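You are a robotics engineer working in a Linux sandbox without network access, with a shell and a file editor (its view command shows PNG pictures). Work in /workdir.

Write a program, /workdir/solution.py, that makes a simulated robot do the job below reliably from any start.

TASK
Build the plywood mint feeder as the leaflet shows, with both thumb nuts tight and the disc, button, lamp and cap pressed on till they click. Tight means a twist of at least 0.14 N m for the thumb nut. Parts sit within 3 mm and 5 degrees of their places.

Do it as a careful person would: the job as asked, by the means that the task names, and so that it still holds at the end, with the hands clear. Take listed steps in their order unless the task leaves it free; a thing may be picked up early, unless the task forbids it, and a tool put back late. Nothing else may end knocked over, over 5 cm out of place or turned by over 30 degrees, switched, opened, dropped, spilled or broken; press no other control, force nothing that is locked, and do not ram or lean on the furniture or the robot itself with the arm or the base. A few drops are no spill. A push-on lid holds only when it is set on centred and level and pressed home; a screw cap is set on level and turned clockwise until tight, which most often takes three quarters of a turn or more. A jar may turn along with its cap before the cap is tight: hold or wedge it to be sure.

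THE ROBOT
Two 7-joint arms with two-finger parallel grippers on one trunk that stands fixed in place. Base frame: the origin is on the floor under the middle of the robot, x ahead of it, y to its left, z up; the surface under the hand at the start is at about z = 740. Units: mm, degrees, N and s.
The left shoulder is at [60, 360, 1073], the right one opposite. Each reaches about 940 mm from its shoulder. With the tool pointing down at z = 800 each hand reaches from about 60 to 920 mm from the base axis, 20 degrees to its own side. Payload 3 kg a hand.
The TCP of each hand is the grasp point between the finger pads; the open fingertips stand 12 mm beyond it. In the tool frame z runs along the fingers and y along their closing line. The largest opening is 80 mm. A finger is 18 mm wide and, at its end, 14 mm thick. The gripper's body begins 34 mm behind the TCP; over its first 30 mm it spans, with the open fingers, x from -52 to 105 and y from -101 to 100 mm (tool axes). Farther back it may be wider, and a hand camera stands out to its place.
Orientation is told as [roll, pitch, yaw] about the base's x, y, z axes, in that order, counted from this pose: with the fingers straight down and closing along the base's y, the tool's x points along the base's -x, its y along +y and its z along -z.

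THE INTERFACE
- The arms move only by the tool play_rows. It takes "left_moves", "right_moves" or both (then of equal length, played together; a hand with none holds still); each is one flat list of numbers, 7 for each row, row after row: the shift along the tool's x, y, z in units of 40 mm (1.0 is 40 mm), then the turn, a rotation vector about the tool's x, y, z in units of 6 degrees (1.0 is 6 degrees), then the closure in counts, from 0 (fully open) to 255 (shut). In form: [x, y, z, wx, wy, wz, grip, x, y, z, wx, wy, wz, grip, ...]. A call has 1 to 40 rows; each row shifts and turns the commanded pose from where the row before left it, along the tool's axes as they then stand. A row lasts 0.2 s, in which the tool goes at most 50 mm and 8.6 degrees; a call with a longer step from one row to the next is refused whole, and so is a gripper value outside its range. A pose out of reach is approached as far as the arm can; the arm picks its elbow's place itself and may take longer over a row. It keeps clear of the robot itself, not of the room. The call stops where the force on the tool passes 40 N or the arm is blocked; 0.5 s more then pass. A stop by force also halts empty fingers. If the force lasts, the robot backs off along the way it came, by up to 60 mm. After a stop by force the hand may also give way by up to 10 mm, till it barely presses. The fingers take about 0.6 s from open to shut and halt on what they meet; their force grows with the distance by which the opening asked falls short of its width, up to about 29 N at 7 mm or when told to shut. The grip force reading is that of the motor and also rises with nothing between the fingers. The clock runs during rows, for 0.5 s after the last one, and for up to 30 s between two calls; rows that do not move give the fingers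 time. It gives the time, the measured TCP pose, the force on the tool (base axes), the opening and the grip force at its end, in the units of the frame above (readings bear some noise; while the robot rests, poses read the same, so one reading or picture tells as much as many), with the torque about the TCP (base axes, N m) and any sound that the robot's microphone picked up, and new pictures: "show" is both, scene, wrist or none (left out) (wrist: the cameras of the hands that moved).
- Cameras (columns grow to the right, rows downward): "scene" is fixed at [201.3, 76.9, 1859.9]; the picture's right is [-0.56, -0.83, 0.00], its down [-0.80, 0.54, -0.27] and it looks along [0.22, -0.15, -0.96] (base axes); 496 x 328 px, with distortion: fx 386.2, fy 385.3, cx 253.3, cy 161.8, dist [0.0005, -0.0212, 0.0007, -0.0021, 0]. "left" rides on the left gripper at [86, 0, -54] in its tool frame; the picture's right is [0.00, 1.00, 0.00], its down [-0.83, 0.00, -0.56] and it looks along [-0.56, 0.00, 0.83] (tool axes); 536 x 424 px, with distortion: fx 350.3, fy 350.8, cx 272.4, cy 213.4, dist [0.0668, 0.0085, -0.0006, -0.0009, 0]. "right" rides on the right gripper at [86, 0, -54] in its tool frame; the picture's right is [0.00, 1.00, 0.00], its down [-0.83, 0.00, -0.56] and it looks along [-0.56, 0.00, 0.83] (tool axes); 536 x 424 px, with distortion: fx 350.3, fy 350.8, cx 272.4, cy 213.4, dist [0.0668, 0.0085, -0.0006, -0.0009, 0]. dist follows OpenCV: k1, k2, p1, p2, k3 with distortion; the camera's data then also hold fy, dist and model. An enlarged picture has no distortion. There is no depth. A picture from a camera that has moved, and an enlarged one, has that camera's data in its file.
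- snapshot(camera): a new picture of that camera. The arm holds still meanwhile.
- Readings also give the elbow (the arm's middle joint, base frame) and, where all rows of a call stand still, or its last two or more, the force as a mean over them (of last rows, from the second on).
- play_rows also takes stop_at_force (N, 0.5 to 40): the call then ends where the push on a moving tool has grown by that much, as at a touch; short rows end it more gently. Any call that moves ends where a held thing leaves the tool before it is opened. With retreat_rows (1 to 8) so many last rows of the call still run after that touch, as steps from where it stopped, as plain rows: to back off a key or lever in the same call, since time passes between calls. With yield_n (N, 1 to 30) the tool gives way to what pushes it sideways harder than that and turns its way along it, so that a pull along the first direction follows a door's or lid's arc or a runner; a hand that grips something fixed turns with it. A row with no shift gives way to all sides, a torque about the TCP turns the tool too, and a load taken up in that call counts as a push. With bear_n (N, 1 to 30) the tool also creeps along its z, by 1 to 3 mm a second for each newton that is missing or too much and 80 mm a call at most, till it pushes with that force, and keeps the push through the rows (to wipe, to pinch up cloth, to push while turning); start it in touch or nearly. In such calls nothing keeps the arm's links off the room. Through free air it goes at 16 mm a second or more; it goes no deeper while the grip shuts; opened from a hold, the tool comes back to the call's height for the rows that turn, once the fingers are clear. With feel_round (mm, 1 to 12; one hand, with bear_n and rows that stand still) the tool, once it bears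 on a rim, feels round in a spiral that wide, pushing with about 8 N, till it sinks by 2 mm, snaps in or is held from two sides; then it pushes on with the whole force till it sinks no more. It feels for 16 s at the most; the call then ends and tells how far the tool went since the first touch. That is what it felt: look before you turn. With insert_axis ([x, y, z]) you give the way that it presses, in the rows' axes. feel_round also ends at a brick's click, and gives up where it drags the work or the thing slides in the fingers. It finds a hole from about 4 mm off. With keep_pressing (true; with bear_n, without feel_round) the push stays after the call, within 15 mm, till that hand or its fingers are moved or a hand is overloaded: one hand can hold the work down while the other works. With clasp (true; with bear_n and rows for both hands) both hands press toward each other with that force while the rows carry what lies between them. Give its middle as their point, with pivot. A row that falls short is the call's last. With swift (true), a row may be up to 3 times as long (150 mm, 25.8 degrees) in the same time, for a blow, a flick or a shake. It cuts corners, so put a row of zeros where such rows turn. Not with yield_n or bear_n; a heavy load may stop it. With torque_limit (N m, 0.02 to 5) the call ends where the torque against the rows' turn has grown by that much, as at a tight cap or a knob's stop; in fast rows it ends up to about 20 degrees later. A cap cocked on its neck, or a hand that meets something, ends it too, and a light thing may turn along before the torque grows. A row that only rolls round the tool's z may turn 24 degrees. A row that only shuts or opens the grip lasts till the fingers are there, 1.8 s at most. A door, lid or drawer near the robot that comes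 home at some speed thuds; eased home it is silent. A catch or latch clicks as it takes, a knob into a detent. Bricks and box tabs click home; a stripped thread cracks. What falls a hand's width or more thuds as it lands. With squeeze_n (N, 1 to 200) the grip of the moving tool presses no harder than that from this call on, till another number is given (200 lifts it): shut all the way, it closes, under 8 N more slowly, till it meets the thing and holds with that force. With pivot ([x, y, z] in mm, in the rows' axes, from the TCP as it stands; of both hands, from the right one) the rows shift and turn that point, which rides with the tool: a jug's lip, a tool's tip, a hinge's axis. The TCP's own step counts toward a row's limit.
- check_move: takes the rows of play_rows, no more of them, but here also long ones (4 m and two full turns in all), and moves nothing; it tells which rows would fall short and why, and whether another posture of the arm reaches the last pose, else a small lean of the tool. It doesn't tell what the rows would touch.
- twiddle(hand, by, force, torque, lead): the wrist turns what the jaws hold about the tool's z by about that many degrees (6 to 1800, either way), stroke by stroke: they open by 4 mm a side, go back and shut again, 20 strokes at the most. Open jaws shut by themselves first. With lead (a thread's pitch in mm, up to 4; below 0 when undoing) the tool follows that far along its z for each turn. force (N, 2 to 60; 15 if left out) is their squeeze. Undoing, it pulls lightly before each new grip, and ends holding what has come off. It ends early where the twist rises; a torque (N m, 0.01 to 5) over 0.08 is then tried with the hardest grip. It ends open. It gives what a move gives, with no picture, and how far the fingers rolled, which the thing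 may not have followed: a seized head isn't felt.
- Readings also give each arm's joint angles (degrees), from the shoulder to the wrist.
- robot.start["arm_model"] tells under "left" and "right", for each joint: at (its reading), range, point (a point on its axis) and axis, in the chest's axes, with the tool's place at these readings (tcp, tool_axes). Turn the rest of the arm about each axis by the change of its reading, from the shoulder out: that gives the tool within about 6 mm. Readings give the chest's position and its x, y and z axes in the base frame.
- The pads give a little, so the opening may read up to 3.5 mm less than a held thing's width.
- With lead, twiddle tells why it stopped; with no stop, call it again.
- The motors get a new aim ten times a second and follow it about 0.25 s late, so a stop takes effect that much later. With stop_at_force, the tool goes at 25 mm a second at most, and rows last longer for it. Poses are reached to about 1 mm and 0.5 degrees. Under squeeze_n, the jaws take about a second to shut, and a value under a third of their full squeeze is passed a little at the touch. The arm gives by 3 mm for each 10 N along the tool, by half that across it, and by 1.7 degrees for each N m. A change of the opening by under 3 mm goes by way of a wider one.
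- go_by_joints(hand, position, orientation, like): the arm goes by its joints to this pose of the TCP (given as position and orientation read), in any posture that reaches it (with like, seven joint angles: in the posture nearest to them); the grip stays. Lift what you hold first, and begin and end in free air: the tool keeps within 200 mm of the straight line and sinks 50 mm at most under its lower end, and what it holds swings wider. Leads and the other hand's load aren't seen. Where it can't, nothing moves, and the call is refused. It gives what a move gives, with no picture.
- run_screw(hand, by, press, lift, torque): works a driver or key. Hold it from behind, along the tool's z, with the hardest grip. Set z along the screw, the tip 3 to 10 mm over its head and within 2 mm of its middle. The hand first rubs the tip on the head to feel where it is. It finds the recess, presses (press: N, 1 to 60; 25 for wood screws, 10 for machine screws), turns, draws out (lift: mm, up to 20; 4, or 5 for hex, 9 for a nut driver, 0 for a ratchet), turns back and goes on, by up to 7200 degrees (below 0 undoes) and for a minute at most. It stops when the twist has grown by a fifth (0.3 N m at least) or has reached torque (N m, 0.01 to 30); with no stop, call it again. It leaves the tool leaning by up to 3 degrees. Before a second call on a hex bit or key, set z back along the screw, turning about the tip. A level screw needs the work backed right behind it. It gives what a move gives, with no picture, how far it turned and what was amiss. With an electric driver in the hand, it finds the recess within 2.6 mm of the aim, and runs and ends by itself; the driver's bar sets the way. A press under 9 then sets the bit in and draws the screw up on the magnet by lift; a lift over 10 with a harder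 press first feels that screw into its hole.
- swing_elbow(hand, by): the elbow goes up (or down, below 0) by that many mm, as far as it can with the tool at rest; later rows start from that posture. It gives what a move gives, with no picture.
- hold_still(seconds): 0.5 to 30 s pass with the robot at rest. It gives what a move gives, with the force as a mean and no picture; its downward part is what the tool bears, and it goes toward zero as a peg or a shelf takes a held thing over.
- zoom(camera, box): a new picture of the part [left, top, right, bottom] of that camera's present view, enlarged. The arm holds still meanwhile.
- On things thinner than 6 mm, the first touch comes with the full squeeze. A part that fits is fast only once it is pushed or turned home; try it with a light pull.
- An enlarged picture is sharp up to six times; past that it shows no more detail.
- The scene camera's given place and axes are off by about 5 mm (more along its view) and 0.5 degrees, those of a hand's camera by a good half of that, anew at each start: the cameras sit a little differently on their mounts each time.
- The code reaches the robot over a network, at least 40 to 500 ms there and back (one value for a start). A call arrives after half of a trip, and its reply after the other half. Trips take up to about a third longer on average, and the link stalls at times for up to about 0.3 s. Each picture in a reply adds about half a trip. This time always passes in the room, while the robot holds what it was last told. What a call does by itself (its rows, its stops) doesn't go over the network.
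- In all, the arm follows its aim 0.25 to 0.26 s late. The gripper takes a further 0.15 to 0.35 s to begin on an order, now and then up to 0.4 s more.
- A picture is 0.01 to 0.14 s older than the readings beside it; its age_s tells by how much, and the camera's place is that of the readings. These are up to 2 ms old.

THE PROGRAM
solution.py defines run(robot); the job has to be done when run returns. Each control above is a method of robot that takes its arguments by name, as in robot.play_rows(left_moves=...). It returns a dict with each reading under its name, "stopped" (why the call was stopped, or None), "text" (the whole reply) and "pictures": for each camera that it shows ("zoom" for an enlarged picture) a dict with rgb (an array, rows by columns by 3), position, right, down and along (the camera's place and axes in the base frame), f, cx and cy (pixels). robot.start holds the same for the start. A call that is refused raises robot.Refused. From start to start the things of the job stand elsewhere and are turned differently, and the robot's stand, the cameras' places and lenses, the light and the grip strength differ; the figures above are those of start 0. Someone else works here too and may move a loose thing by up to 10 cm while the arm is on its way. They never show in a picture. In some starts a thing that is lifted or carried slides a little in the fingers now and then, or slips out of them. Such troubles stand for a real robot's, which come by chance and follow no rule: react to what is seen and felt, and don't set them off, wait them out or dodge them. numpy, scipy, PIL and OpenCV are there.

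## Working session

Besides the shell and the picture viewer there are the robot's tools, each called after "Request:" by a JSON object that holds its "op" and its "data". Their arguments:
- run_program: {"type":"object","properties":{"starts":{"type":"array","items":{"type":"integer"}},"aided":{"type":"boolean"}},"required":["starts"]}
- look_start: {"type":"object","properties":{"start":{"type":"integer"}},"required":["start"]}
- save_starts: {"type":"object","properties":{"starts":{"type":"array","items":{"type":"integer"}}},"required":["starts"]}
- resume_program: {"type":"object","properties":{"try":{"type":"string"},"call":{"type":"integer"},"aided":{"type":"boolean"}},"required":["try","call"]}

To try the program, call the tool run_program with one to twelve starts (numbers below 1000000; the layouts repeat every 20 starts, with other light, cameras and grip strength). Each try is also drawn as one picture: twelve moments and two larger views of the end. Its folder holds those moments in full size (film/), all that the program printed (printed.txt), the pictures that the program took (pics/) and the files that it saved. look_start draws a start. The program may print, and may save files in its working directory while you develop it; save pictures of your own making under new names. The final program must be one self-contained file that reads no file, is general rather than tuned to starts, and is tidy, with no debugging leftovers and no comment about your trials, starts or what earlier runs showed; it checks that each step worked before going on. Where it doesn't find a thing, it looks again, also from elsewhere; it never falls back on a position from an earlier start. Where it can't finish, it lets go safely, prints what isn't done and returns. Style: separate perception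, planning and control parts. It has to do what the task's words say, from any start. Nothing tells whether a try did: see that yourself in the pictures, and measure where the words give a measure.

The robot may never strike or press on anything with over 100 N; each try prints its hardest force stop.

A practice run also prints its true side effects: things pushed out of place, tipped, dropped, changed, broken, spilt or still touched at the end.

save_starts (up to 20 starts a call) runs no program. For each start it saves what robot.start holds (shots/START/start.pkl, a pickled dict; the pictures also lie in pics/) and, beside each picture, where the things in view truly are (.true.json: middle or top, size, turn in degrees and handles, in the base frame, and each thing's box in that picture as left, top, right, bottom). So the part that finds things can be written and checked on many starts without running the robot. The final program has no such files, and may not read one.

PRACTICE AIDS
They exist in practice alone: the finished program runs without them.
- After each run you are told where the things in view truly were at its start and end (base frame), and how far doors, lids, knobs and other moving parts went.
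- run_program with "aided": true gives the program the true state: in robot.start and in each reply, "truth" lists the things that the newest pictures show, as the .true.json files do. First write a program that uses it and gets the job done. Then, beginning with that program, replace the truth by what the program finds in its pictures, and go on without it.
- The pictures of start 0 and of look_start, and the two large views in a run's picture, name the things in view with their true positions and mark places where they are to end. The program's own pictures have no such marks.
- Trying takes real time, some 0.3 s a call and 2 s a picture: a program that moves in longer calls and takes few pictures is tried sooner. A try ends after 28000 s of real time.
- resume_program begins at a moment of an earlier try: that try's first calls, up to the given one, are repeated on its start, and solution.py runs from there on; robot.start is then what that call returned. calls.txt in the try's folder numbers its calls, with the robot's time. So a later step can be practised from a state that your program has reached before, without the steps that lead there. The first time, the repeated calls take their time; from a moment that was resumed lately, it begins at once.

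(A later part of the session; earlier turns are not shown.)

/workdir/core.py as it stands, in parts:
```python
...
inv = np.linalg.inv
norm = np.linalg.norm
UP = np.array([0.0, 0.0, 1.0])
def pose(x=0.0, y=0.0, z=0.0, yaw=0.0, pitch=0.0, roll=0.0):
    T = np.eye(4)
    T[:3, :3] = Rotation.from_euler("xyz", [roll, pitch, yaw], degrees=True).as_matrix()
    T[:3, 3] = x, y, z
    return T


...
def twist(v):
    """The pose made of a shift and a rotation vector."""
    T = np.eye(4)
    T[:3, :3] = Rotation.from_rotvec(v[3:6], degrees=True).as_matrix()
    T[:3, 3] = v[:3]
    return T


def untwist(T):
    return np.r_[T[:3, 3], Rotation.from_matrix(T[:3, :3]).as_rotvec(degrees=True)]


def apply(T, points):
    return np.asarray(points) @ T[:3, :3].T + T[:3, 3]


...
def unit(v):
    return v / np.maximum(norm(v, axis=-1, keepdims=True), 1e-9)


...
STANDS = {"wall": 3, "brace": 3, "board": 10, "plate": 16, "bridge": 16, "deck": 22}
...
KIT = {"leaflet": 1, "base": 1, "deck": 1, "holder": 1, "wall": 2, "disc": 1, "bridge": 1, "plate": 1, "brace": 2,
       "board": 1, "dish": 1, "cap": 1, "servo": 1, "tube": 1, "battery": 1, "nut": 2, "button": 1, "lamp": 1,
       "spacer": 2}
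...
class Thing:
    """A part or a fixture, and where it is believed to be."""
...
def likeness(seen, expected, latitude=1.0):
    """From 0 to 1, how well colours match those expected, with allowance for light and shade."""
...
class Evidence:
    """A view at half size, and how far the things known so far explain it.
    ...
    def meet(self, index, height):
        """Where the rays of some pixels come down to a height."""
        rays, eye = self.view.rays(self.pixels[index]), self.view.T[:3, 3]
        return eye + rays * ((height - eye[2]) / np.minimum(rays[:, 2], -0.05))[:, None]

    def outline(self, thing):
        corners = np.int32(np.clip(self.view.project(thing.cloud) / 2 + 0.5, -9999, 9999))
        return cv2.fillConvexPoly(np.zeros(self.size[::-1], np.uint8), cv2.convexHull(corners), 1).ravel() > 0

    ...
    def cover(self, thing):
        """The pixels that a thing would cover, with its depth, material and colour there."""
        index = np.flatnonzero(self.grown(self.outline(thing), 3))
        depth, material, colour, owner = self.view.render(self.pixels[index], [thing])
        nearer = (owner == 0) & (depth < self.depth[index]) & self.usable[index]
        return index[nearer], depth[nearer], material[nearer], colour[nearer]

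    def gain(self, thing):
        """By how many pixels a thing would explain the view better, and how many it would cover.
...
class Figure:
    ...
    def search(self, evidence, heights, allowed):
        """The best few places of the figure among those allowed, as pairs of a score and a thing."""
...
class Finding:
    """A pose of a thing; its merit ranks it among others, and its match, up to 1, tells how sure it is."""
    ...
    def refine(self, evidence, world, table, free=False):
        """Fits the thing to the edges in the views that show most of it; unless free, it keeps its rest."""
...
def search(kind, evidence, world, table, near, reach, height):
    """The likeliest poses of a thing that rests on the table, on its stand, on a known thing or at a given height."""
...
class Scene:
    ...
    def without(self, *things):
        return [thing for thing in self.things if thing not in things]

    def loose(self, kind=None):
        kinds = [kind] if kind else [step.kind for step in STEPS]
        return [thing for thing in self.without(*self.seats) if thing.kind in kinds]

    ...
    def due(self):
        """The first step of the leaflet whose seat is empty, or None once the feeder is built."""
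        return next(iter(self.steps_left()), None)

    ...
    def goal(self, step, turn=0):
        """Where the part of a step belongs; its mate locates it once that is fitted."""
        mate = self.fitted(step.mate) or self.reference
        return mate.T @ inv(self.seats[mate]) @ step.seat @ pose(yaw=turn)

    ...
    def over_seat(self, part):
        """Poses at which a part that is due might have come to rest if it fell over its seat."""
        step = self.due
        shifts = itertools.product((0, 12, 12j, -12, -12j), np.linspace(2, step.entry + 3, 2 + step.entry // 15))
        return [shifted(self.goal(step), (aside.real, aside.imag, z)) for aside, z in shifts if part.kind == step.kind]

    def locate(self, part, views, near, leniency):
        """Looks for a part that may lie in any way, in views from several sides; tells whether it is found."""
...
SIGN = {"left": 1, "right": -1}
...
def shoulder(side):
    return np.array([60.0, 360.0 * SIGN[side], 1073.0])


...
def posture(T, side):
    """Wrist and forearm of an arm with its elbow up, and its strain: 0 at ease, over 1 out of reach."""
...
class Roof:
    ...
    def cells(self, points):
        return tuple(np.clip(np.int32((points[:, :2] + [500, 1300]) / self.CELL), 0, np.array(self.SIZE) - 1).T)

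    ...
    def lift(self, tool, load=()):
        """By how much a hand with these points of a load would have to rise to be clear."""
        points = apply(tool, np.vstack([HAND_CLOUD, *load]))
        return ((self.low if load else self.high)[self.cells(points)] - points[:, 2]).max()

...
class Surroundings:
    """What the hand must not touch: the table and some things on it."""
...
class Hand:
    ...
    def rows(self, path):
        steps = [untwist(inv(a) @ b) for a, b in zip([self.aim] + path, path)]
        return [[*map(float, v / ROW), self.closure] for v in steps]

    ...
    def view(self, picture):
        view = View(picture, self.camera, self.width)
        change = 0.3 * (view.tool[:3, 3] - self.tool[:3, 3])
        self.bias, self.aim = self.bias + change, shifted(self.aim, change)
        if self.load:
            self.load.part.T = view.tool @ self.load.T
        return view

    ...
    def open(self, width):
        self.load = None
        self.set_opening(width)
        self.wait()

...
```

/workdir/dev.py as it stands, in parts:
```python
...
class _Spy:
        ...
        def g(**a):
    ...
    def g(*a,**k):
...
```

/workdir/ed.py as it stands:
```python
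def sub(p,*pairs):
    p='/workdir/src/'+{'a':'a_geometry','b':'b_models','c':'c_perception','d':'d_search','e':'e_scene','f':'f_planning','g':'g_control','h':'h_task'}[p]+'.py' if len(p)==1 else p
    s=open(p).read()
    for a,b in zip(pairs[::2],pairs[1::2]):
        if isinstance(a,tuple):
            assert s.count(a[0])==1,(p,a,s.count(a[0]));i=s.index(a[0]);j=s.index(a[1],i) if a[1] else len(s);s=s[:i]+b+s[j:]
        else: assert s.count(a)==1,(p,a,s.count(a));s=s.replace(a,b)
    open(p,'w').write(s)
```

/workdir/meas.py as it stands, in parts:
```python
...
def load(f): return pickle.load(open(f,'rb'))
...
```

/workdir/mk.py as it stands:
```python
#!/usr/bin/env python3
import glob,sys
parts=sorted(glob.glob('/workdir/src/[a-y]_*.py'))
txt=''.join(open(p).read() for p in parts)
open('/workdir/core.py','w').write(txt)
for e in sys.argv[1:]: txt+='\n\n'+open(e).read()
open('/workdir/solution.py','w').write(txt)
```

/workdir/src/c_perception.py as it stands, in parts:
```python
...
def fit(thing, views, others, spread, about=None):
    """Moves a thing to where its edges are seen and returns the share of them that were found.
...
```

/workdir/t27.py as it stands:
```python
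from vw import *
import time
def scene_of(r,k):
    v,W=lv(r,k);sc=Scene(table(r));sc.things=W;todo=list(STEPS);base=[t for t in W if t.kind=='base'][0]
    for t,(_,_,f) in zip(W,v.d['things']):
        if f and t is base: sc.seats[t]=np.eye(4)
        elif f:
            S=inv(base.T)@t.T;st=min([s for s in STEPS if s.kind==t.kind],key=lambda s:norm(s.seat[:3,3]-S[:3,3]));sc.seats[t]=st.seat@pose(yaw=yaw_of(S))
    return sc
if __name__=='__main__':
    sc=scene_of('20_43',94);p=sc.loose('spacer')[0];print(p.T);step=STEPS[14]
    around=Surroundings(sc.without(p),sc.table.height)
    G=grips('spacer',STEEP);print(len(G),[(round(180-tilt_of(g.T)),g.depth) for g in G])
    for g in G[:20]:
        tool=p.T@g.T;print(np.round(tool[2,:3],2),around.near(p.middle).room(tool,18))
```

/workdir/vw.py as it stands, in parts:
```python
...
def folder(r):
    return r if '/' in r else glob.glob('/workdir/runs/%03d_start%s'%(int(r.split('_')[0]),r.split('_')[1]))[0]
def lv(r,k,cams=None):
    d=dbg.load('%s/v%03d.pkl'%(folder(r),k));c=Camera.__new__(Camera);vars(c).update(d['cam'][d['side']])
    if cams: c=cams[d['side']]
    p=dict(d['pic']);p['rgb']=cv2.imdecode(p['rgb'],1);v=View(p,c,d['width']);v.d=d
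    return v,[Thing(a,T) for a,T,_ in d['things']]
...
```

View /workdir/v/a.png

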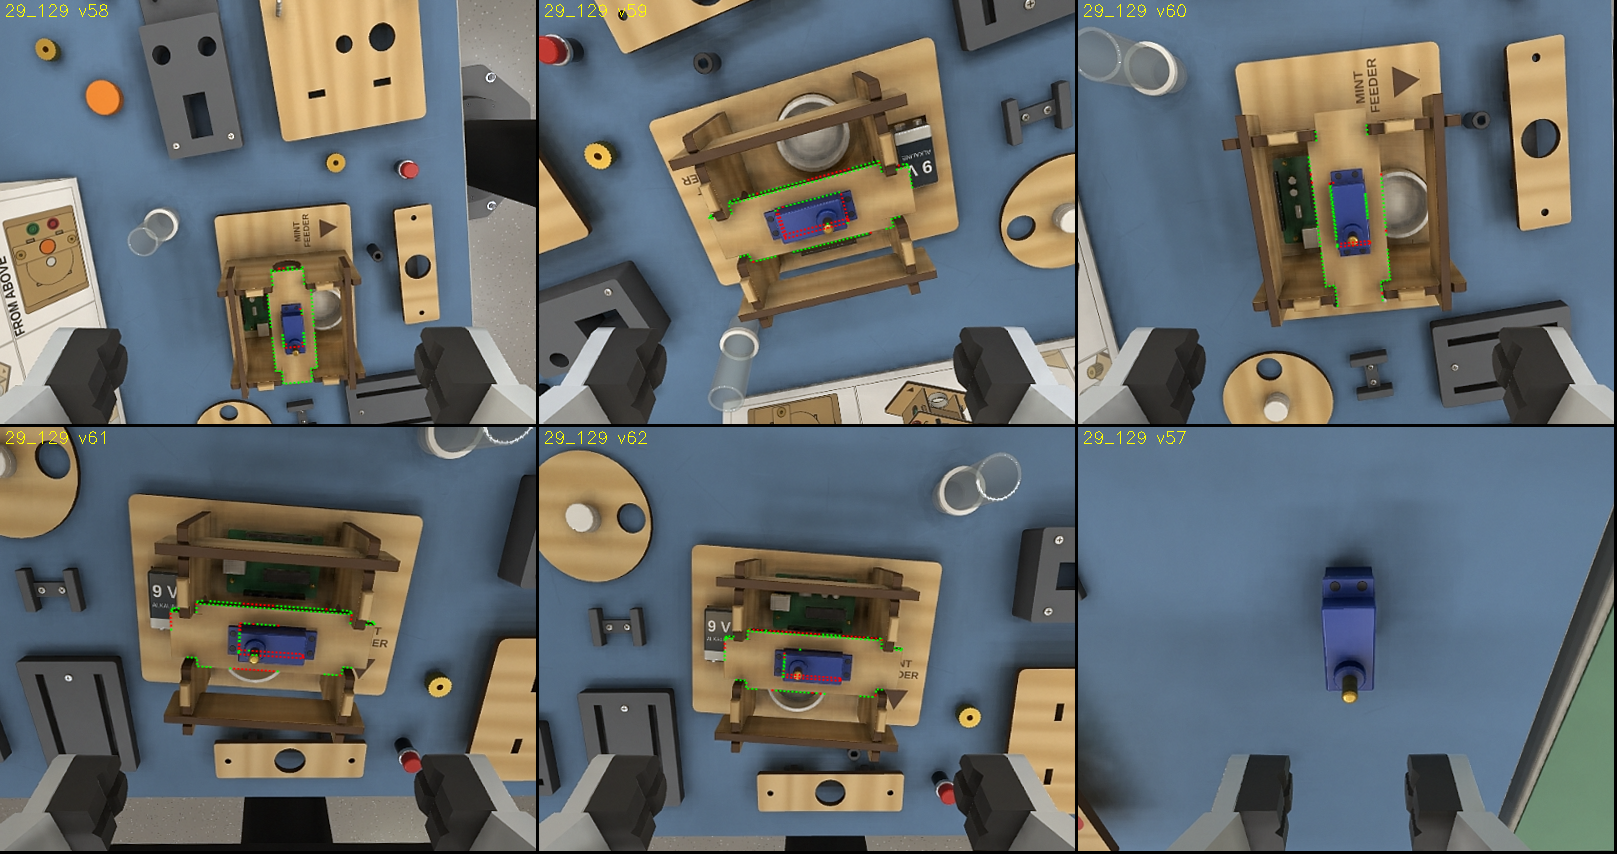

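```bash
cd /workdir && cat src/c_perception.py; cat > t55.py <<'E'
from t27 import *
r='29_129';sc=scene_of(r,60);p=sc.loose('servo')[0];V=[lv(r,k)[0] for k in (59,60,61)]
world=sc.without(p);ev=[Evidence(v,world,sc.table,0) for v in V]
for T in sc.over_seat(p)[:4]:
    t=Thing('servo',T);q=fit(t,V,world,(5,5,4,4,4,6));f=Finding(t).refine(ev,world,sc.table,True)
    print(round(q,2),untwist(inv(sc.goal(sc.due))@t.T).round(1),f.edges,f.gain,f.match,[e.gain(t).round() for e in ev])
e=ev[1];i,d,m,c=e.cover(t);print(np.median(e.seen[i],0),np.median(c,0),likeness(e.seen[i],c).mean(),e.known[i].mean(),np.histogram(e.known[i],5,(0,1))[0])
E
python3 t55.py
```

```text
# ======================================================================================
# Perception: pictures, edge fitting and camera calibration
# ======================================================================================

DOWN = np.diag([-1.0, 1.0, -1.0, 1.0])
MOUNT = np.array([86.0, 0.0, -54.0])
ALBEDO = np.array([colour for colour, _ in COLOURS.values()], np.float32)
UPRIGHT = np.array([share for _, share in COLOURS.values()], np.float32)


def shaded(material, level):
    """The colours of surfaces whose normals point upward by so much."""
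    return ALBEDO[material] * (UPRIGHT[material] + (1 - UPRIGHT[material]) * np.clip(level, 0, 1))[..., None]


def tool_pose(reply, side):
    roll, pitch, yaw = reply[side + "_orientation"]
    return pose(*reply[side + "_position"], yaw, pitch, roll) @ DOWN


def picture_pose(picture):
    return frame(picture["position"], np.c_[picture["right"], picture["down"], picture["along"]])


class Camera:
    """A hand camera: its mount as told, and what calibration adds to it."""

    def __init__(self, start, side):
        self.lens = start["pictures"][side]
        tool = tool_pose(start, side)
        seen = inv(tool) @ picture_pose(self.lens)
        self.mount = frame(MOUNT, seen[:3, :3])
        self.offset = tool[:3, :3] @ (seen[:3, 3] - self.mount[:3, 3])
        self.error = np.zeros(6)
        self.gain = np.ones(3)


class View:
    """A picture without distortion, together with the hand that took it."""

    def __init__(self, picture, camera, width):
        self.camera, self.width = camera, width
        self.focus = np.array([picture["f"], picture.get("fy", picture["f"])])
        self.centre = np.array([picture["cx"], picture["cy"]])
        self.raw = np.float32(picture["rgb"])
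        self.size = np.array(self.raw.shape[1::-1])
        if "dist" in picture:
            dist, corner = np.array(picture["dist"]), norm(self.size / 2 / self.focus)
            given = np.vstack([np.c_[np.diag(self.focus), self.centre], UP])
            self.focus = self.focus * max(1, 1 + 0.8 * dist[0] * corner ** 2 + 0.8 * dist[1] * corner ** 4)
            wanted = np.vstack([np.c_[np.diag(self.focus), self.centre], UP])
            maps = cv2.initUndistortRectifyMap(given, dist, None, wanted, tuple(self.size), cv2.CV_32FC1)
            self.raw = cv2.remap(self.raw, *maps, cv2.INTER_CUBIC, borderMode=cv2.BORDER_REPLICATE)
        self.smooth = cv2.GaussianBlur(self.raw, (0, 0), 0.8)
        self.told = shifted(picture_pose(picture), -camera.offset)
        self.tool = self.told @ inv(camera.mount)

    @property
    def T(self):
        return self.told @ twist(self.camera.error)

    def project(self, points):
        local = apply(inv(self.T), points)
        return local[..., :2] / np.maximum(local[..., 2:], 1e-3) * self.focus + self.centre

    def rays(self, pixels):
        """Rays of unit depth."""
        return np.c_[(pixels - self.centre) / self.focus, np.ones(len(pixels))] @ self.T[:3, :3].T

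    def inside(self, pixels, margin=0.0):
        return ((pixels >= margin) & (pixels <= self.size - 1 - margin)).all(-1)

    def colours(self, pixels):
        pixels = np.float32(pixels)
        return self.camera.gain * cv2.remap(self.smooth, pixels[..., 0], pixels[..., 1], cv2.INTER_LINEAR,
                                            borderMode=cv2.BORDER_REPLICATE)

    def render(self, pixels, things):
        """Depth, material, colour and index of the thing that the models show at these pixels."""
        eye, rays = self.T[:3, 3], self.rays(pixels)
        depth = np.full(len(rays), 1e4)
        material = np.zeros(len(rays), int)
        level = np.ones(len(rays))
        owner = np.full(len(rays), -1)
        directions = unit(rays)
        for k, thing in enumerate([*things, hand_model(self.tool, self.width)]):
            to = thing.T[:3, 3] - eye
            near = np.flatnonzero(to @ to - (directions @ to) ** 2 < thing.radius ** 2)
            for solid in thing.solids if len(near) else ():
                T = thing.T @ solid.at
                index, far, normal, side = solid.cast(apply(inv(T), eye), rays[near] @ T[:3, :3], depth[near])
                index = near[index]
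                depth[index], owner[index], level[index] = far, k, normal @ T[2, :3]
                material[index] = np.where(side, MATERIAL[solid.side], MATERIAL[solid.face])
        return depth, material, shaded(material, level), owner


class Edges:
    """The edges that a thing should show in a view, and how the picture responds across each."""

    STEP = 0.5

    def __init__(self, view, thing, others, reach):
        self.view = view
        eye = view.T[:3, 3]
        scale = view.focus[0] / norm(thing.T[:3, 3] - eye)
        points, directions = [], []
        for solid in thing.solids:
            if solid.exact:
                step = max(4 / scale, thing.radius / 60)
                p, d = solid.edges(apply(inv(thing.T @ solid.at), eye), step)
                points.append(apply(solid.at, p))
                directions.append(d @ solid.at[:3, :3].T)
        points, directions = np.vstack(points), np.vstack(directions)
        world = apply(thing.T, points)
        pixels = view.project(world)
        along = view.project(apply(thing.T, points + 0.1 * directions)) - pixels
        keep = view.inside(pixels, 4) & (norm(along, axis=1) > 0.015 * scale)
        points, world, pixels, across = points[keep], world[keep], pixels[keep], unit(along[keep])[:, ::-1] * [1, -1]
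        depth = apply(inv(view.T), world)[:, 2]
        sides = np.vstack([pixels + k * across for k in (-1.3, 1.3, -0.2, 0.2)])
        far, material, colour, _ = (a.reshape(4, len(pixels), *a.shape[1:])
                                    for a in view.render(sides, [thing, *others]))
        weights, contrast = self.telling_colour(colour[0], colour[1])
        keep = ((far[2:].max(0) > depth - 0.7) & (far[2:].min(0) < depth + 0.7 + 2 / scale)
                & (material != MATERIAL["hand"]).all(0) & (contrast > 1.6))
        self.points, self.pixels, self.across = points[keep], pixels[keep], across[keep]
        self.materials = material[:2, keep].T
        self.weight = np.minimum(contrast[keep] / 6, 1)
        self.scale = view.focus[0] / depth[keep]
        self.half = int(min(reach * scale + 3, 120) / self.STEP)
        self.response = self.respond(weights[keep]) if keep.any() else np.zeros((0, 2 * self.half + 1))

    @staticmethod
    def telling_colour(first, second):
        """The mix of channels that tells two colours apart whatever the shade, and how well it does."""
        spread = 16 * np.eye(3) + sum(0.04 * c[:, :, None] * c[:, None] + 0.001 * (c ** 2)[:, :, None] * np.eye(3)
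                                      for c in (first, second))
        weights = np.linalg.solve(spread, (second - first)[..., None])[..., 0]
        contrast = (weights * (second - first)).sum(1)
        return weights / np.maximum(contrast, 1e-6)[:, None], np.sqrt(contrast)

    def respond(self, weights):
        s = np.arange(-self.half - 2, self.half + 3) * self.STEP
        line = self.pixels[:, None] + self.across[:, None] * s[:, None]
        profile = (self.view.colours(line) * weights[:, None]).sum(2)
        return (profile[:, 4:] - profile[:, :-4]) * self.view.inside(line[:, 2:-2], 1)

    def offsets(self, T):
        """How far across each edge the model moves if the thing is at T, in pixels."""
        return ((self.view.project(apply(T, self.points)) - self.pixels) * self.across).sum(1)

    def support(self, offsets, blur):
        """How well the picture shows edges at each row of offsets."""
        peaks = np.float32(np.clip(self.response / 0.3, 0, 1.5) ** 0.7)
        width = blur * np.median(self.scale) / self.STEP
        if width > 0.7:
            peaks = cv2.dilate(peaks, np.ones((1, 2 * int(width / 2) + 1)))
            peaks = cv2.GaussianBlur(peaks, (2 * int(2 * width) + 1, 1), width / 1.5)
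        column = np.clip(np.rint(offsets / self.STEP).astype(int) + self.half, 0, 2 * self.half)
        return peaks[np.arange(len(peaks)), column] @ self.weight

    def nearest(self, offsets, window):
        """The offsets of the edges found within a window round those given, and how clear each is, from 0 to 1."""
        s = (np.arange(2 * self.half + 1) - self.half) * self.STEP
        r = self.response
        peak = np.zeros(r.shape, bool)
        peak[:, 1:-1] = (r[:, 1:-1] >= r[:, :-2]) & (r[:, 1:-1] > r[:, 2:]) & (r[:, 1:-1] > 0.09)
        away = (s - offsets[:, None]) / window[:, None]
        merit = np.where(peak & (abs(away) < 1), r * (1 - 0.6 * away ** 2), 0)
        row, k = np.arange(len(r)), np.clip(merit.argmax(1), 1, len(s) - 2)
        a, b, c = r[row, k - 1], r[row, k], r[row, k + 1]
        between = np.clip(0.5 * (a - c) / np.minimum(a - 2 * b + c, -1e-6), -1, 1)
        return s[k] + self.STEP * between, np.minimum(b / 0.22, 1) * (merit.max(1) > 0)


def fit(thing, views, others, spread, about=None):
    """Moves a thing to where its edges are seen and returns the share of them that were found.

    The spread tells how far it may be off in the six directions of the frame called about.
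    """
    spread = np.maximum(np.array(spread, float), 1e-3)
    about = frame(thing.T[:3, 3], np.eye(3)) if about is None else about
    local = inv(about) @ thing.T
    lever = np.r_[1, 1, 1, np.radians([thing.radius + norm(local[:3, 3])] * 3)]
    chance = np.random.default_rng(0)
    x, quality = np.zeros(6), 0.0
    doubt = min(2.5 * norm(spread * lever), 30.0)

    def placed(v):
        return about @ twist(v) @ local

    for reach in [r for r in (doubt, doubt / 2, doubt / 5) if r > 1.2] + [1.2, 0.6]:
        thing.T = placed(x)
        sets = [e for e in (Edges(view, thing, others, reach) for view in views) if len(e.points) > 4]
        if not sets:
            return 0.0
        slopes = [np.stack([e.offsets(placed(x + 0.01 * d)) * 100 for d in np.eye(6)], 1) for e in sets]
        step = np.zeros(6)
        for share in (1, 0.4, 0.15) if reach > 0.6 else ():
            tries = step + chance.normal(size=(700, 6)) * spread * share * min(1.2, 2 * reach / doubt)
            tries[0] = step
            merit = sum(e.support(tries @ J.T, reach * share / 8) for e, J in zip(sets, slopes))
            merit = merit / sum(e.weight.sum() for e in sets) - 0.006 * (((x + tries) / spread) ** 2).sum(1)
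            step = tries[merit.argmax()]
        for window in (0.6, 0.4, 0.3):
            A, b = np.diag(spread ** -2), -x / spread ** 2
            found = 0.0
            for e, J in zip(sets, slopes):
                limit = np.maximum(window * e.scale, 1.5 + window)
                seen, clear = e.nearest(J @ step, limit)
                noise = np.maximum(0.05 * e.scale, 0.35)
                w = e.weight * clear / (noise ** 2 + (seen - J @ step) ** 2) * min(0.3, 60 / len(J))
                A, b = A + J.T @ (J * w[:, None]), b + J.T @ (seen * w)
                found += e.weight @ (clear * (abs(seen - J @ step) < np.maximum(0.3 * e.scale, 1.0)))
            step = np.linalg.solve(A, b)
        x = x + step
        quality = found / sum(e.weight.sum() for e in sets)
    thing.T = placed(x)
    return quality


def calibrate(sightings, world):
    """Finds the cameras' errors together with the poses of level things that they saw from several sides.

    The first thing keeps its height unless the pictures clearly gainsay it.
    """
    cameras = list({view.camera: 0 for _, view in sightings})
    things = list({thing: 0 for thing, _ in sightings})
    poses = [thing.T for thing in things]
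    x = np.r_[np.ravel([camera.error for camera in cameras]), np.zeros(4 * len(things))]
    prior = np.r_[np.tile([4, 4, 8, 0.4, 0.4, 0.4], len(cameras)), np.tile([20, 20, 10, 20], len(things))]
    free = np.ones((len(things), 4))

    def misfit(v):
        for k, camera in enumerate(cameras):
            camera.error = v[6 * k:6 * k + 6]
        for thing, T, (dx, dy, dz, turn) in zip(things, poses, v[6 * len(cameras):].reshape(-1, 4) * free):
            thing.T = shifted(T, (dx, dy, dz)) @ pose(yaw=turn)
        return np.concatenate([((e.offsets(thing.T) - seen) * e.weight * clear)[clear > 0]
                               for thing, e, seen, clear in matches] + [v / prior])

    for alone in (True, False):
        matches = []
        for thing, view in sightings:
            copy, others = Thing(thing.kind, thing.T), [other for other in world if other is not thing]
            if not alone or fit(copy, [view], others, (3, 3, 4, 0.3, 0.3, 1)) > 0.4:
                e = Edges(view, copy, others, 0.6)
                matches.append((thing, e, *e.nearest(np.zeros(len(e.points)), np.maximum(0.4 * e.scale, 1.5))))
        x = least_squares(misfit, x, loss="soft_l1", f_scale=0.3, x_scale=prior).x
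        misfit(x)
        free[0, 2] = abs(things[0].T[2, 3] - poses[0][2, 3]) > 4
0.8 [ 0.3 -0.8 -0.2 -0.4  0.2  0.2] 0.7996007953890399 -155.13085928574958 0.0 [array([-79., 774.]), array([-37., 695.]), array([-39., 786.])]
0.81 [ 0.2 -0.8 -0.2 -0.3  0.2  0.2] 0.8154856070817318 -153.78460661437848 0.0 [array([-78., 772.]), array([-38., 694.]), array([-38., 786.])]
0.19 [-7.8 -0.8 21.6  2.2  6.5  2.7] 0.22802537280295734 -1458.0704782784046 0.0 [array([-560., 1155.]), array([-320.,  844.]), array([-578., 1213.])]
0.78 [ 0.5 -0.8 -0.2 -0.3 -0.   0.2] 0.7997712653990063 -156.44571637915774 0.0 [array([-81., 776.]), array([-36., 695.]), array([-40., 789.])]
[43.19 51.99 89.94] [47. 56. 97.] 0.8029495082982906 0.85531735 [  0  72   0   0 623]
```

```bash
cd /workdir && cat > t56.py <<'E'
from t27 import *
import re
half=int(sys.argv[1])
logs=sorted(glob.glob('runs/02[1-9]*/log.txt'))
for f in logs[half::2]:
    r=os.path.dirname(f);L=open(f).read().split('\n');calls={}
    hits=[i for i,l in enumerate(L) if '= locate(' in l]
    if not hits: continue
    for i in hits:
        m=[re.search(r'sight_feeder\(view(\d+)',l) for l in L[max(0,i-6):i]];m=[x for x in m if x]
        if not m: continue
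        k=int(m[-1].group(1));kind=re.search(r'locate\((\w+)',L[i]).group(1)
        near=np.array(re.search(r'\[3\], \[([^]]*)\]',L[i]).group(1).split(),float) if '[3], [' in L[i] else None
        if near is None: continue
        try: sc=scene_of(r,k+2)
        except Exception as e: print('skip',r,e);continue
        if not sc.due or sc.due.kind!=kind: continue
        V=[lv(r,k+j)[0] for j in range(3)]
        p=Thing(kind,np.eye(4));G=[Thing(kind,T) for T in sc.over_seat(p) if norm(T[:2,3]-near[:2])<60]
        if not G: continue
        world=[t for t in sc.things if not(t.kind==kind and t not in sc.seats and norm(t.middle-near)<80)]
        q=[fit(g,V,world,(5,5,4,4,4,6)) for g in G];g=G[int(np.argmax(q))]
        print(r[5:],k,kind,'best %.2f'%max(q),untwist(inv(sc.goal(sc.due))@g.T).round(),L[i].split('->')[1][:60].split('cpu')[0],flush=True)
E
(python3 t56.py 0 > o1.txt 2>&1 &) ; timeout 560 python3 t56.py 1 > o2.txt 2>&1; sleep 15; cat o1.txt o2.txt | sort -k5 | cut -c1-170
```

```text
025_start57 60 wall best 0.18 [ 5.  9. 13. -4.  1. -0.]  False (470.1 275.0 743.0 y90.0 t0.0) belief-truth [  0.11 -
026_start91 66 plate best 0.24 [-1. 10.  6. -5. -7. -5.]  False (427.8 -92.5 813.5 y-95.8 t0.0) belief-truth [-1.15 -
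029_start129 59 servo best 0.81 [ 0. -1. -0. -0.  0.  0.]  False (541.2 -488.5 740.0 y0.2 t0.0)  
025_start51 32 board best 0.89 [ 4.  2.  5. -0.  0.  0.]  True (463.2 -99.0 762.5 y-95.5 t0.2) belief-truth [ 0.24 -0
022_start70 80 deck best 0.90 [-5. -1.  6. -0.  0.  1.]  True (625.7 -23.5 838.0 y-94.6 t0.0) belief-truth [-0.31 -0
```

```bash
cd /workdir && cat > t57.py <<'E'
from t27 import *
import re
for r in sys.argv[1:]:
    L=open(folder(r)+'/log.txt').read().split('\n');out=[]
    for l in L:
        m=re.search(r'= sight_fitted\(\w+\([^)]*\), view(\d+)\) -> True',l)
        if not m: continue
        k=int(m.group(1));sc=scene_of(r,k)
        if not sc.due: continue
        kind=sc.due.kind;V=[lv(r,k)[0]]
        G=[Thing(kind,T) for T in sc.over_seat(Thing(kind,np.eye(4)))]
        q=[fit(g,V,sc.things,(5,5,4,4,4,6)) for g in G];out.append('%s %.2f'%(kind,max(q)))
    print(r,' '.join(out),flush=True)
E
(python3 t57.py 27_101 27_104 27_105 > o1.txt 2>&1 &) ; timeout 560 python3 t57.py 27_111 27_112 27_113 > o2.txt 2>&1; sleep 10; cat o1.txt o2.txt
```

```text
27_101 battery 0.47 board 0.16 wall 0.15 wall 0.30 brace 0.59 brace 0.46 plate 0.34 servo 0.35 deck 0.18 button 0.54 lamp 0.25 disc 0.15 spacer 0.75 spacer 0.57 bridge 0.26 nut 0.25 nut 0.31 tube 0.17 cap 0.15
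27_104 battery 0.40 board 0.13 wall 0.22 wall 0.19 brace 0.60 brace 0.57 plate 0.26 servo 0.32 deck 0.13 button 0.54 lamp 0.34 disc 0.20 spacer 0.89 spacer 0.62 bridge 0.26 nut 0.24 nut 0.13 tube 0.23 cap 0.19
27_105 battery 0.45 board 0.16 wall 0.24 wall 0.22 brace 0.48 brace 0.47 plate 0.25 servo 0.46 deck 0.17 button 0.53 lamp 0.29 disc 0.18 spacer 0.36 spacer 0.48 bridge 0.14 nut 0.24 nut 0.13 tube 0.25 cap 0.20
27_111 battery 0.44 board 0.11 wall 0.20 wall 0.19 brace 0.65 brace 0.52 plate 0.21 servo 0.28 deck 0.15 button 0.55 lamp 0.34 disc 0.14 spacer 0.71 spacer 0.62 bridge 0.42 nut 0.22 nut 0.43 tube 0.31 cap 0.17
27_112 battery 0.39 board 0.17 wall 0.22 wall 0.14 brace 0.71 brace 0.59 plate 0.21 servo 0.36 deck 0.18 button 0.63 lamp 0.34 disc 0.15 spacer 0.36 spacer 0.26 bridge 0.17 nut 0.45 nut 0.00 tube 0.24 cap 0.16
27_113 battery 0.48 board 0.11 wall 0.10 wall 0.19 brace 0.71 brace 0.46 plate 0.28 servo 0.41 deck 0.18 button 0.54 lamp 0.30 disc 0.28 spacer 0.36 spacer 0.00 bridge 0.24 nut 0.42 nut 0.04 tube 0.20 cap 0.19
```

```bash
cd /workdir && cat > t58.py <<'E'
from vw import *
import pickle
np.set_printoptions(precision=0,suppress=True,linewidth=200)
def fk(m,q):
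    T=pose(z=1073);out=[]
    for p,a,q0,q1 in zip(m['point'],m['axis'],m['at'],q):
        out.append((apply(T,p),T[:3,:3]@a))
        T=T@pose(*p)@twist(np.r_[0,0,0,np.array(a)*(q1-q0)])@inv(pose(*p))
    return out,apply(T,m['tcp'])
if __name__=='__main__':
  for r in '126 106 125 129'.split():
    M,P=pickle.load(open('runs/029_start%s/post.pkl'%r,'rb'));rows=[]
    for n,s,T,j,e in P:
        J,tcp=fk(M[s],j);w,a=J[5];w0,f0,_=posture(T,s)
        rows.append((n,s,T[:3,3],100*T[:3,2],j,e,w,100*a,w0,round(w[2]+85*a[2]-T[2,3]),round(norm(w-w0)),round(norm(tcp-T[:3,3]))))
    print(r,'bulge-tcp pct',np.percentile([x[9] for x in rows],[0,2,5,10,50]),'wrist off',np.percentile([x[10] for x in rows],[50,90,98,100]))
    for x in sorted(rows,key=lambda x:x[9])[:7]: print('  ',*x)
E
python3 t58.py
```

```text
126 bulge-tcp pct [ 42. 110. 206. 206. 208.] wrist off [15. 33. 64. 89.]
   254 right [ 599. -514.  820.] [  0. -82. -57.] [ 66.  77. -66. 125.  27.  29. -96.] [ 255. -101. 1110.] [ 511. -339.  931.] [ 10.  57. -81.] [ 546. -385.  996.] 42 87 0
   257 right [ 601. -513.  778.] [  0. -83. -56.] [ 65.  82. -62. 122.  29.  29. -93.] [ 261. -103. 1081.] [ 512. -340.  890.] [  6.  56. -83.] [ 553. -383.  956.] 42 88 1
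   256 right [ 599. -514.  780.] [ -0. -82. -57.] [ 64.  81. -62. 122.  29.  28. -94.] [ 260. -102. 1084.] [ 511. -341.  892.] [  7.  57. -82.] [ 551. -385.  958.] 43 89 1
   258 right [ 601. -514.  779.] [ -0. -82. -57.] [ 64.  81. -62. 122.  29.  29. -94.] [ 265. -108. 1082.] [ 513. -341.  892.] [  6.  57. -82.] [ 553. -385.  957.] 43 89 1
   259 right [ 603. -514.  788.] [  0. -82. -57.] [ 65.  80. -63. 122.  28.  29. -94.] [ 263. -105. 1090.] [ 515. -340.  901.] [  7.  57. -82.] [ 553. -385.  965.] 43 88 0
   23 right [451. -43. 883.] [ 32.  12. -94.] [  12.   10.   21.  145.  -50.   10. -119.] [ 182. -301. 1371.] [ 374. -153. 1063.] [-94.  17. -30.] [ 335. -135. 1053.] 155 44 0
   25 right [ 453. -266.  887.] [ 32. -11. -94.] [  0.  -5.   7. 161. -55.  10. -99.] [ 116. -349. 1396.] [ 344. -321. 1077.] [-82.  46. -34.] [ 323. -303. 1067.] 161 30 1
106 bulge-tcp pct [ 79.  84. 187. 205. 207.] wrist off [18. 42. 59. 63.]
   240 right [ 600. -513.  827.] [  0. -83. -55.] [ 57.  58. -60. 126. -16.  28. -66.] [ 280. -154. 1205.] [ 518. -360.  970.] [-40.  51. -76.] [ 547. -380. 1000.] 79 46 1
   235 right [ 601. -513.  779.] [ -1. -83. -55.] [ 54.  64. -56. 122. -13.  27. -64.] [ 296. -153. 1165.] [ 522. -360.  925.] [-43.  50. -75.] [ 554. -381.  955.] 82 48 1
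   232 right [ 600. -514.  820.] [  0. -82. -57.] [ 56.  58. -60. 126. -15.  27. -67.] [ 282. -160. 1205.] [ 518. -365.  967.] [-39.  53. -75.] [ 547. -386.  996.] 83 46 1
   236 right [ 600. -513.  779.] [  0. -83. -55.] [ 54.  64. -56. 123. -13.  26. -64.] [ 294. -152. 1170.] [ 520. -362.  925.] [-44.  50. -75.] [ 552. -382.  955.] 83 48 0
   234 right [ 599. -513.  778.] [  0. -83. -56.] [ 54.  64. -56. 123. -13.  26. -64.] [ 297. -155. 1170.] [ 520. -363.  925.] [-43.  50. -75.] [ 552. -383.  955.] 84 48 1
   237 right [ 600. -513.  767.] [  0. -83. -55.] [ 53.  66. -55. 122. -13.  26. -63.] [ 300. -153. 1162.] [ 521. -363.  914.] [-45.  49. -75.] [ 553. -382.  943.] 84 48 0
   238 right [ 600. -513.  767.] [  0. -83. -55.] [ 53.  66. -55. 122. -13.  26. -63.] [ 300. -153. 1162.] [ 521. -363.  914.] [-45.  49. -75.] [ 553. -382.  943.] 84 48 0
125 bulge-tcp pct [143. 149. 177. 201. 207.] wrist off [ 7. 23. 44. 57.]
   276 right [ 480. -422.  829.] [ -1. -83. -56.] [ 54.  26. -43. 142. -54.  47. -30.] [ 220. -238. 1332.] [ 437. -293. 1007.] [-86.  29. -42.] [ 444. -295. 1010.] 143 8 0
   268 right [ 480. -423.  819.] [  1. -82. -57.] [ 54.  28. -44. 142. -54.  45. -30.] [ 222. -232. 1322.] [ 435. -296. 1000.] [-87.  28. -41.] [ 443. -298. 1003.] 145 9 1
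   271 right [ 481. -422.  776.] [  0. -83. -55.] [ 52.  37. -40. 139. -53.  41. -26.] [ 252. -206. 1288.] [ 440. -292.  955.] [-89.  24. -38.] [ 451. -295.  960.] 147 12 1
   272 right [ 480. -423.  777.] [ -1. -83. -56.] [ 51.  36. -40. 139. -52.  41. -27.] [ 250. -209. 1292.] [ 441. -295.  958.] [-89.  27. -38.] [ 451. -297.  962.] 148 11 1
   270 right [ 479. -421.  776.] [ -0. -83. -56.] [ 51.  36. -40. 140. -52.  41. -27.] [ 249. -207. 1290.] [ 439. -293.  957.] [-89.  26. -37.] [ 449. -296.  961.] 149 11 0
   275 right [ 479. -423.  768.] [ -1. -83. -56.] [ 50.  38. -39. 139. -52.  40. -27.] [ 256. -208. 1283.] [ 441. -295.  949.] [-89.  26. -37.] [ 452. -298.  953.] 149 11 1
   273 right [ 478. -422.  768.] [ -1. -83. -56.] [ 50.  38. -39. 139. -52.  40. -26.] [ 256. -208. 1283.] [ 441. -294.  949.] [-89.  26. -37.] [ 451. -297.  953.] 150 12 1
129 bulge-tcp pct [154. 188. 194. 200. 207.] wrist off [15. 37. 46. 56.]
   24 right [520.  28. 883.] [ 32.  12. -94.] [  10.   24.   28.  126.  -50.   20. -121.] [ 244. -290. 1334.] [ 440.  -82. 1062.] [-94.  20. -29.] [ 412.  -71. 1054.] 154 31 1
   223 right [545.  28. 991.] [ 34.  -0. -94.] [  33.   12.    8.  120.  -25.   35. -121.] [ 175. -272. 1366.] [ 433.  -48. 1170.] [-81.  51. -29.] [ 429.  -46. 1169.] 154 4 1
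   8 left [524.  21. 960.] [-17. -29. -94.] [ 16.  13.  16. 120.  22.  49.  77.] [ 196.  297. 1363.] [ 477.  108. 1162.] [ 26.  91. -33.] [ 476.  105. 1163.] 174 3 1
   221 right [547.  27. 964.] [ 17.  -0. -98.] [  30.   17.   10.  116.  -14.   41. -131.] [ 199. -263. 1353.] [ 455.  -39. 1157.] [-75.  65. -13.] [ 452.  -37. 1157.] 182 4 1
   271 left [518.  91. 951.] [-50.  -0. -87.] [-21.  32.  53. 107.  -9.  80.  38.] [ 281.  375. 1314.] [ 561.  145. 1165.] [ 53.  79. -30.] [ 550.  123. 1172.] 188 26 1
   272 left [381.  89. 946.] [-56.  -0. -83.] [-34.  13.  68. 131.   8.  72.  32.] [ 189.  354. 1371.] [ 435.  136. 1159.] [ 44.  85. -30.] [ 430.  124. 1163.] 188 14 0
   204 right [ 540. -491.  874.] [ 11.  -8. -99.] [   2.   10.  -16.  143.   -1.   20. -158.] [ 191. -379. 1371.] [ 431. -454. 1067.] [23. 97. -5.] [ 429. -461. 1068.] 189 8 1
```

```bash
cd /workdir && python3 - <<'E'
from ed import sub
sub('f','''def hand_boxes(width, gap=0):''','''def bulge(T, side):
    """The middle of the bulge on the inner side of the forearm's end, if the elbow follows the hand's lean."""
    flange = T[:3, 3] - 207 * T[:3, 2]
    inward = SIGN[side] * np.cross(flange - shoulder(side), UP)
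    axis = unit(inward - (inward @ T[:3, 2]) * T[:3, 2])
    return flange + 88 * SIGN[side] * np.cross(T[:3, 2], axis) + 85 * axis


def hand_boxes(width, gap=0):''')
E
python3 mk.py && cat > t59.py <<'E'
from t58 import *
for r in '126 106 125 129'.split():
    M,P=pickle.load(open('runs/029_start%s/post.pkl'%r,'rb'));rows=[]
    for n,s,T,j,e in P:
        J,tcp=fk(M[s],j);w,a=J[5];b=w+85*a;w0,f0,_=posture(T,s);a0=SIGN[s]*-np.cross(T[:3,2],unit(w0-(T[:3,3]-207*T[:3,2])))
        rows.append((n,s,100*T[:3,2],b,bulge(T,s),w0+85*a0,round(b[2]-bulge(T,s)[2]),round(norm(b-bulge(T,s))),round(norm(b-w0-85*a0))))
    print(r,np.percentile([x[6] for x in rows],[0,2,50,98,100]),np.percentile([x[7] for x in rows],[50,90,98,100]),np.percentile([x[8] for x in rows],[50,90,98,100]))
    for x in sorted(rows,key=lambda x:x[6])[:3]+sorted(rows,key=lambda x:x[4][2])[:2]: print('  ',*x)
E
python3 t59.py
```

```text
126 [-50. -10.   0.  96.  98.] [ 65. 200. 208. 219.] [ 55. 195. 203. 208.]
   8 left [-26. -22. -94.] [ 464.  113. 1140.] [ 386.   -9. 1190.] [ 392.  -35. 1195.] -50 154 173
   6 left [-56.  -0. -83.] [ 492.  205. 1253.] [ 430.   51. 1295.] [ 429.   52. 1295.] -42 171 170
   1 left [-34.   0. -94.] [ 686.  201. 1282.] [ 628.   41. 1303.] [ 625.   49. 1304.] -21 171 165
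   257 right [  0. -83. -56.] [ 517. -292.  820.] [ 508. -297.  828.] [ 481. -357.  917.] -8 14 123
   258 right [ -0. -82. -57.] [ 519. -292.  822.] [ 509. -298.  831.] [ 482. -359.  919.] -9 14 123
106 [-51.  -8.   0.  50.  56.] [150. 203. 210. 221.] [152. 196. 208. 213.]
   8 left [-26. -22. -94.] [ 469.  115. 1140.] [ 392.   -8. 1191.] [ 398.  -34. 1196.] -51 155 174
   6 left [-56.  -0. -83.] [ 493.  205. 1251.] [ 432.   52. 1293.] [ 431.   53. 1293.] -42 171 170
   1 left [-35.   0. -94.] [ 688.  202. 1281.] [ 627.   41. 1303.] [ 625.   48. 1304.] -22 174 168
   237 right [  0. -83. -55.] [ 483. -321.  851.] [ 507. -297.  815.] [ 481. -358.  906.] 36 49 67
   238 right [  0. -83. -55.] [ 483. -321.  851.] [ 507. -297.  815.] [ 481. -358.  906.] 36 49 67
125 [-48. -29.   0.  64.  66.] [138. 172. 179. 220.] [146. 171. 179. 218.]
   8 left [-17. -30. -94.] [ 419.  227. 1137.] [ 376.  100. 1185.] [ 390.   70. 1192.] -48 142 169
   6 left [-56.  -0. -83.] [ 494.  206. 1253.] [ 432.   52. 1295.] [ 432.   53. 1295.] -42 171 170
   157 left [ -0. -26. -97.] [ 218.  501. 1028.] [ 296.  377. 1061.] [ 344.  369. 1063.] -33 150 185
   275 right [ -1. -83. -56.] [ 366. -273.  918.] [ 365. -228.  852.] [ 372. -281.  930.] 65 79 16
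   273 right [ -1. -83. -56.] [ 365. -272.  918.] [ 364. -228.  853.] [ 371. -281.  930.] 65 79 16
129 [-51. -44.   0.  20.  66.] [175. 199. 212. 221.] [174. 201. 209. 217.]
   8 left [-17. -29. -94.] [ 499.  185. 1134.] [ 445.   54. 1185.] [ 457.   27. 1191.] -51 150 173
   272 left [-56.  -0. -83.] [ 473.  208. 1134.] [ 400.   54. 1183.] [ 402.   46. 1182.] -50 178 183
   271 left [-50.  -0. -87.] [ 606.  213. 1139.] [ 523.   47. 1188.] [ 524.   43. 1187.] -49 192 194
   39 right [   1.   -0. -100.] [ 352. -330.  966.] [ 352. -330.  966.] [ 351. -331.  966.] 0 0 2
   40 right [   1.   -0. -100.] [ 352. -330.  966.] [ 352. -330.  966.] [ 351. -331.  966.] 0 0 2
```

```bash
cd /workdir && sed -i 's/b=w+85\*a;/b=w-SIGN[s]*85*a;/' t59.py && python3 t59.py
```

```text
126 [-11.  -8.   0.  96.  98.] [ 26.  59. 185. 188.] [ 21.  46.  89. 123.]
   254 right [  0. -82. -57.] [ 520. -291.  862.] [ 507. -298.  872.] [ 478. -356.  955.] -11 19 121
   256 right [ -0. -82. -57.] [ 517. -293.  823.] [ 507. -298.  831.] [ 480. -359.  920.] -9 14 123
   258 right [ -0. -82. -57.] [ 519. -292.  822.] [ 509. -298.  831.] [ 482. -359.  919.] -9 14 123
   257 right [  0. -83. -56.] [ 517. -292.  820.] [ 508. -297.  828.] [ 481. -357.  917.] -8 14 123
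   258 right [ -0. -82. -57.] [ 519. -292.  822.] [ 509. -298.  831.] [ 482. -359.  919.] -9 14 123
106 [-1. -1.  0. 34. 36.] [30. 57. 85. 88.] [26. 59. 83. 88.]
   3 left [-34.  -0. -94.] [ 666.  370. 1290.] [ 664.  373. 1290.] [ 664.  373. 1290.] -1 4 3
   16 left [   0.   -0. -100.] [ 332.  517. 1255.] [ 337.  517. 1256.] [ 337.  517. 1256.] -1 5 5
   23 right [ 32.  11. -94.] [ 298. -136. 1039.] [ 273.  -55. 1040.] [ 275.  -82. 1038.] -1 85 59
   237 right [  0. -83. -55.] [ 483. -321.  851.] [ 507. -297.  815.] [ 481. -358.  906.] 36 49 67
   238 right [  0. -83. -55.] [ 483. -321.  851.] [ 507. -297.  815.] [ 481. -358.  906.] 36 49 67
125 [-3. -1.  0. 64. 66.] [ 14.  73.  94. 113.] [10. 32. 61. 80.]
   14 left [ 32. -11. -94.] [ 291.  167. 1038.] [ 272.   86. 1041.] [ 272.   90. 1041.] -3 83 80
   160 left [  0. -26. -97.] [ 406.  388. 1000.] [ 294.  375. 1003.] [ 373.  372. 1004.] -3 113 37
   161 left [  0. -26. -97.] [ 406.  387. 1000.] [ 294.  375. 1003.] [ 373.  372. 1004.] -3 113 37
   275 right [ -1. -83. -56.] [ 366. -273.  918.] [ 365. -228.  852.] [ 372. -281.  930.] 65 79 16
   273 right [ -1. -83. -56.] [ 365. -272.  918.] [ 364. -228.  853.] [ 371. -281.  930.] 65 79 16
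129 [-14. -11.   0.   9.   9.] [24. 51. 88. 94.] [20. 52. 65. 79.]
   197 right [ -0.  87. -50.] [ 600. -625.  978.] [ 555. -618.  992.] [ 579. -621.  987.] -14 47 23
   199 right [ -1.  87. -49.] [ 604. -626.  964.] [ 559. -619.  978.] [ 583. -622.  973.] -14 48 23
   200 right [ -1.  87. -49.] [ 604. -625.  964.] [ 558. -618.  978.] [ 583. -621.  973.] -14 48 23
   39 right [   1.   -0. -100.] [ 352. -330.  966.] [ 352. -330.  966.] [ 351. -331.  966.] 0 0 2
   40 right [   1.   -0. -100.] [ 352. -330.  966.] [ 352. -330.  966.] [ 351. -331.  966.] 0 0 2
```

```bash
cd /workdir && (python3 t19.py 21 25 26 29 34 > o1.txt 2>&1 &) ; sleep 5; python3 - <<'E'
from ed import sub
sub('f','''    def skims(self, tool, load=()):''','''    def forearm_lift(self, tool, side):
        """By how much the end of the forearm would have to rise to be clear."""
        points = bulge(tool, side) + list(itertools.product((-45, 0, 45), (-45, 0, 45), [-BULGE]))
        return (self.known[self.cells(points)] - points[:, 2]).max()

    def skims(self, tool, load=()):''',
'''[self.lift(T, load) for T in across]''','''[max(self.lift(T, load), self.forearm_lift(T, side)) for T in across]''',
'''# The sine of the steepest''','''# How far the middle of the forearm, and that of its bulge, keep from things.
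BULGE = 70.0
# The sine of the steepest''',
'''        self.points = np.float32(self.points[self.points[:, 2] > table + 1])
''','''        self.points = self.everything = np.float32(self.points[self.points[:, 2] > table + 1])
''',
'''        """Only what a hand that works at this point could meet."""
        part = Surroundings([], self.table)
''','''        """The same, but with the hand's points cut down to those it could meet when it works at this point."""
        part = copy.copy(self)
''',
'''        to = self.points[self.points[:, 2] > wrist[2] - 70] - wrist
        apart = norm(to - np.clip(to @ forearm, -300, 0)[:, None] * forearm, axis=1)
        if strain > 1 or (apart < 70).any():
            return np.inf
''','''        end = bulge(tool, side)
        if strain > 1 or end[2] < self.table + BULGE:
            return np.inf
        high = self.everything[self.everything[:, 2] > min(wrist[2], end[2]) - BULGE]
        beside = wrist + np.clip((high - wrist) @ forearm, -300, 0)[:, None] * forearm
        if any((norm(high - middle, axis=1) < BULGE).any() for middle in (beside, end)):
            return np.inf
''')
sub('d','''        for k, thing in enumerate(things):
            if thing.kind in STANDS:
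                self.excused[self.outline(thing) & (owner != k)] = self.THROUGH
''','''        backdrop = ~np.isin(owner, [k for k, thing in enumerate(things) if thing.kind in KIT])
        for thing in things:
            if thing.kind in STANDS:
                self.excused[self.outline(thing) & backdrop] = self.THROUGH
''')
E
cp core.py core0.py; python3 mk.py; timeout 550 python3 t19.py 21 25 26 29 34 > o2.txt 2>&1; cat o1.txt; echo; cat o2.txt
```

```text
21 5s board l c8.0 r8.0 l15; [servo]; RELOC servo r c9.0 r8.0 l30->[ 480. -520.]; NO button
25 9s board l c4.9 r6.4 l0; brace l c6.4 r7.3 l15; [lamp]; RELOC lamp r c8.8 r5.6 l30->[ 480. -430.]; [spacer]; RELOC spacer r c2.5 r3.6 l0->[ 660. -250.]
26 7s [dish] ahead 0.0; RELOC nut r c2.3 r3.3 l0->[ 690. -430.]; battery l c9.5 r3.1 l15; board l c4.8 r7.1 l0; servo r c5.0 r8.0 l15; [lamp]; RELOC lamp r c8.6 r8.0 l30->[ 600. -520.]; NO cap
29 7s [dish] ahead 0.0; RELOC spacer r c2.5 r5.9 l0->[ 420. -430.]; board l c8.0 r8.0 l15; [servo]; RELOC servo r c9.0 r8.0 l30->[ 540. -490.]; spacer l c7.8 r1.8 l30
34 4s board l c5.1 r4.9 l0; [nut]; RELOC nut r c9.6 r8.0 l30->[ 570. -370.]; NO cap

21 8s board l c8.0 r8.0 l15; [servo]; RELOC servo r c9.0 r8.0 l30->[ 480. -520.]; NO button
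25 13s board l c4.9 r6.4 l0; brace l c6.4 r7.3 l15; [lamp]; RELOC lamp r c8.8 r5.6 l30->[ 480. -430.]; [spacer]; RELOC spacer r c2.5 r3.6 l0->[ 660. -250.]
26 11s [dish] ahead 0.0; RELOC nut r c2.3 r3.3 l0->[ 690. -430.]; battery l c9.5 r3.1 l15; board l c4.8 r7.1 l0; servo r c5.0 r8.0 l15; [lamp]; RELOC lamp r c8.6 r8.0 l30->[ 600. -520.]; NO cap
29 11s [dish] ahead 0.0; RELOC spacer r c2.5 r5.9 l0->[ 420. -430.]; board l c8.0 r8.0 l15; [servo]; RELOC servo r c9.0 r8.0 l30->[ 540. -490.]; spacer l c7.8 r1.8 l30
34 8s board l c5.1 r4.9 l0; [nut]; RELOC nut r c9.6 r8.0 l30->[ 570. -370.]; NO cap
```

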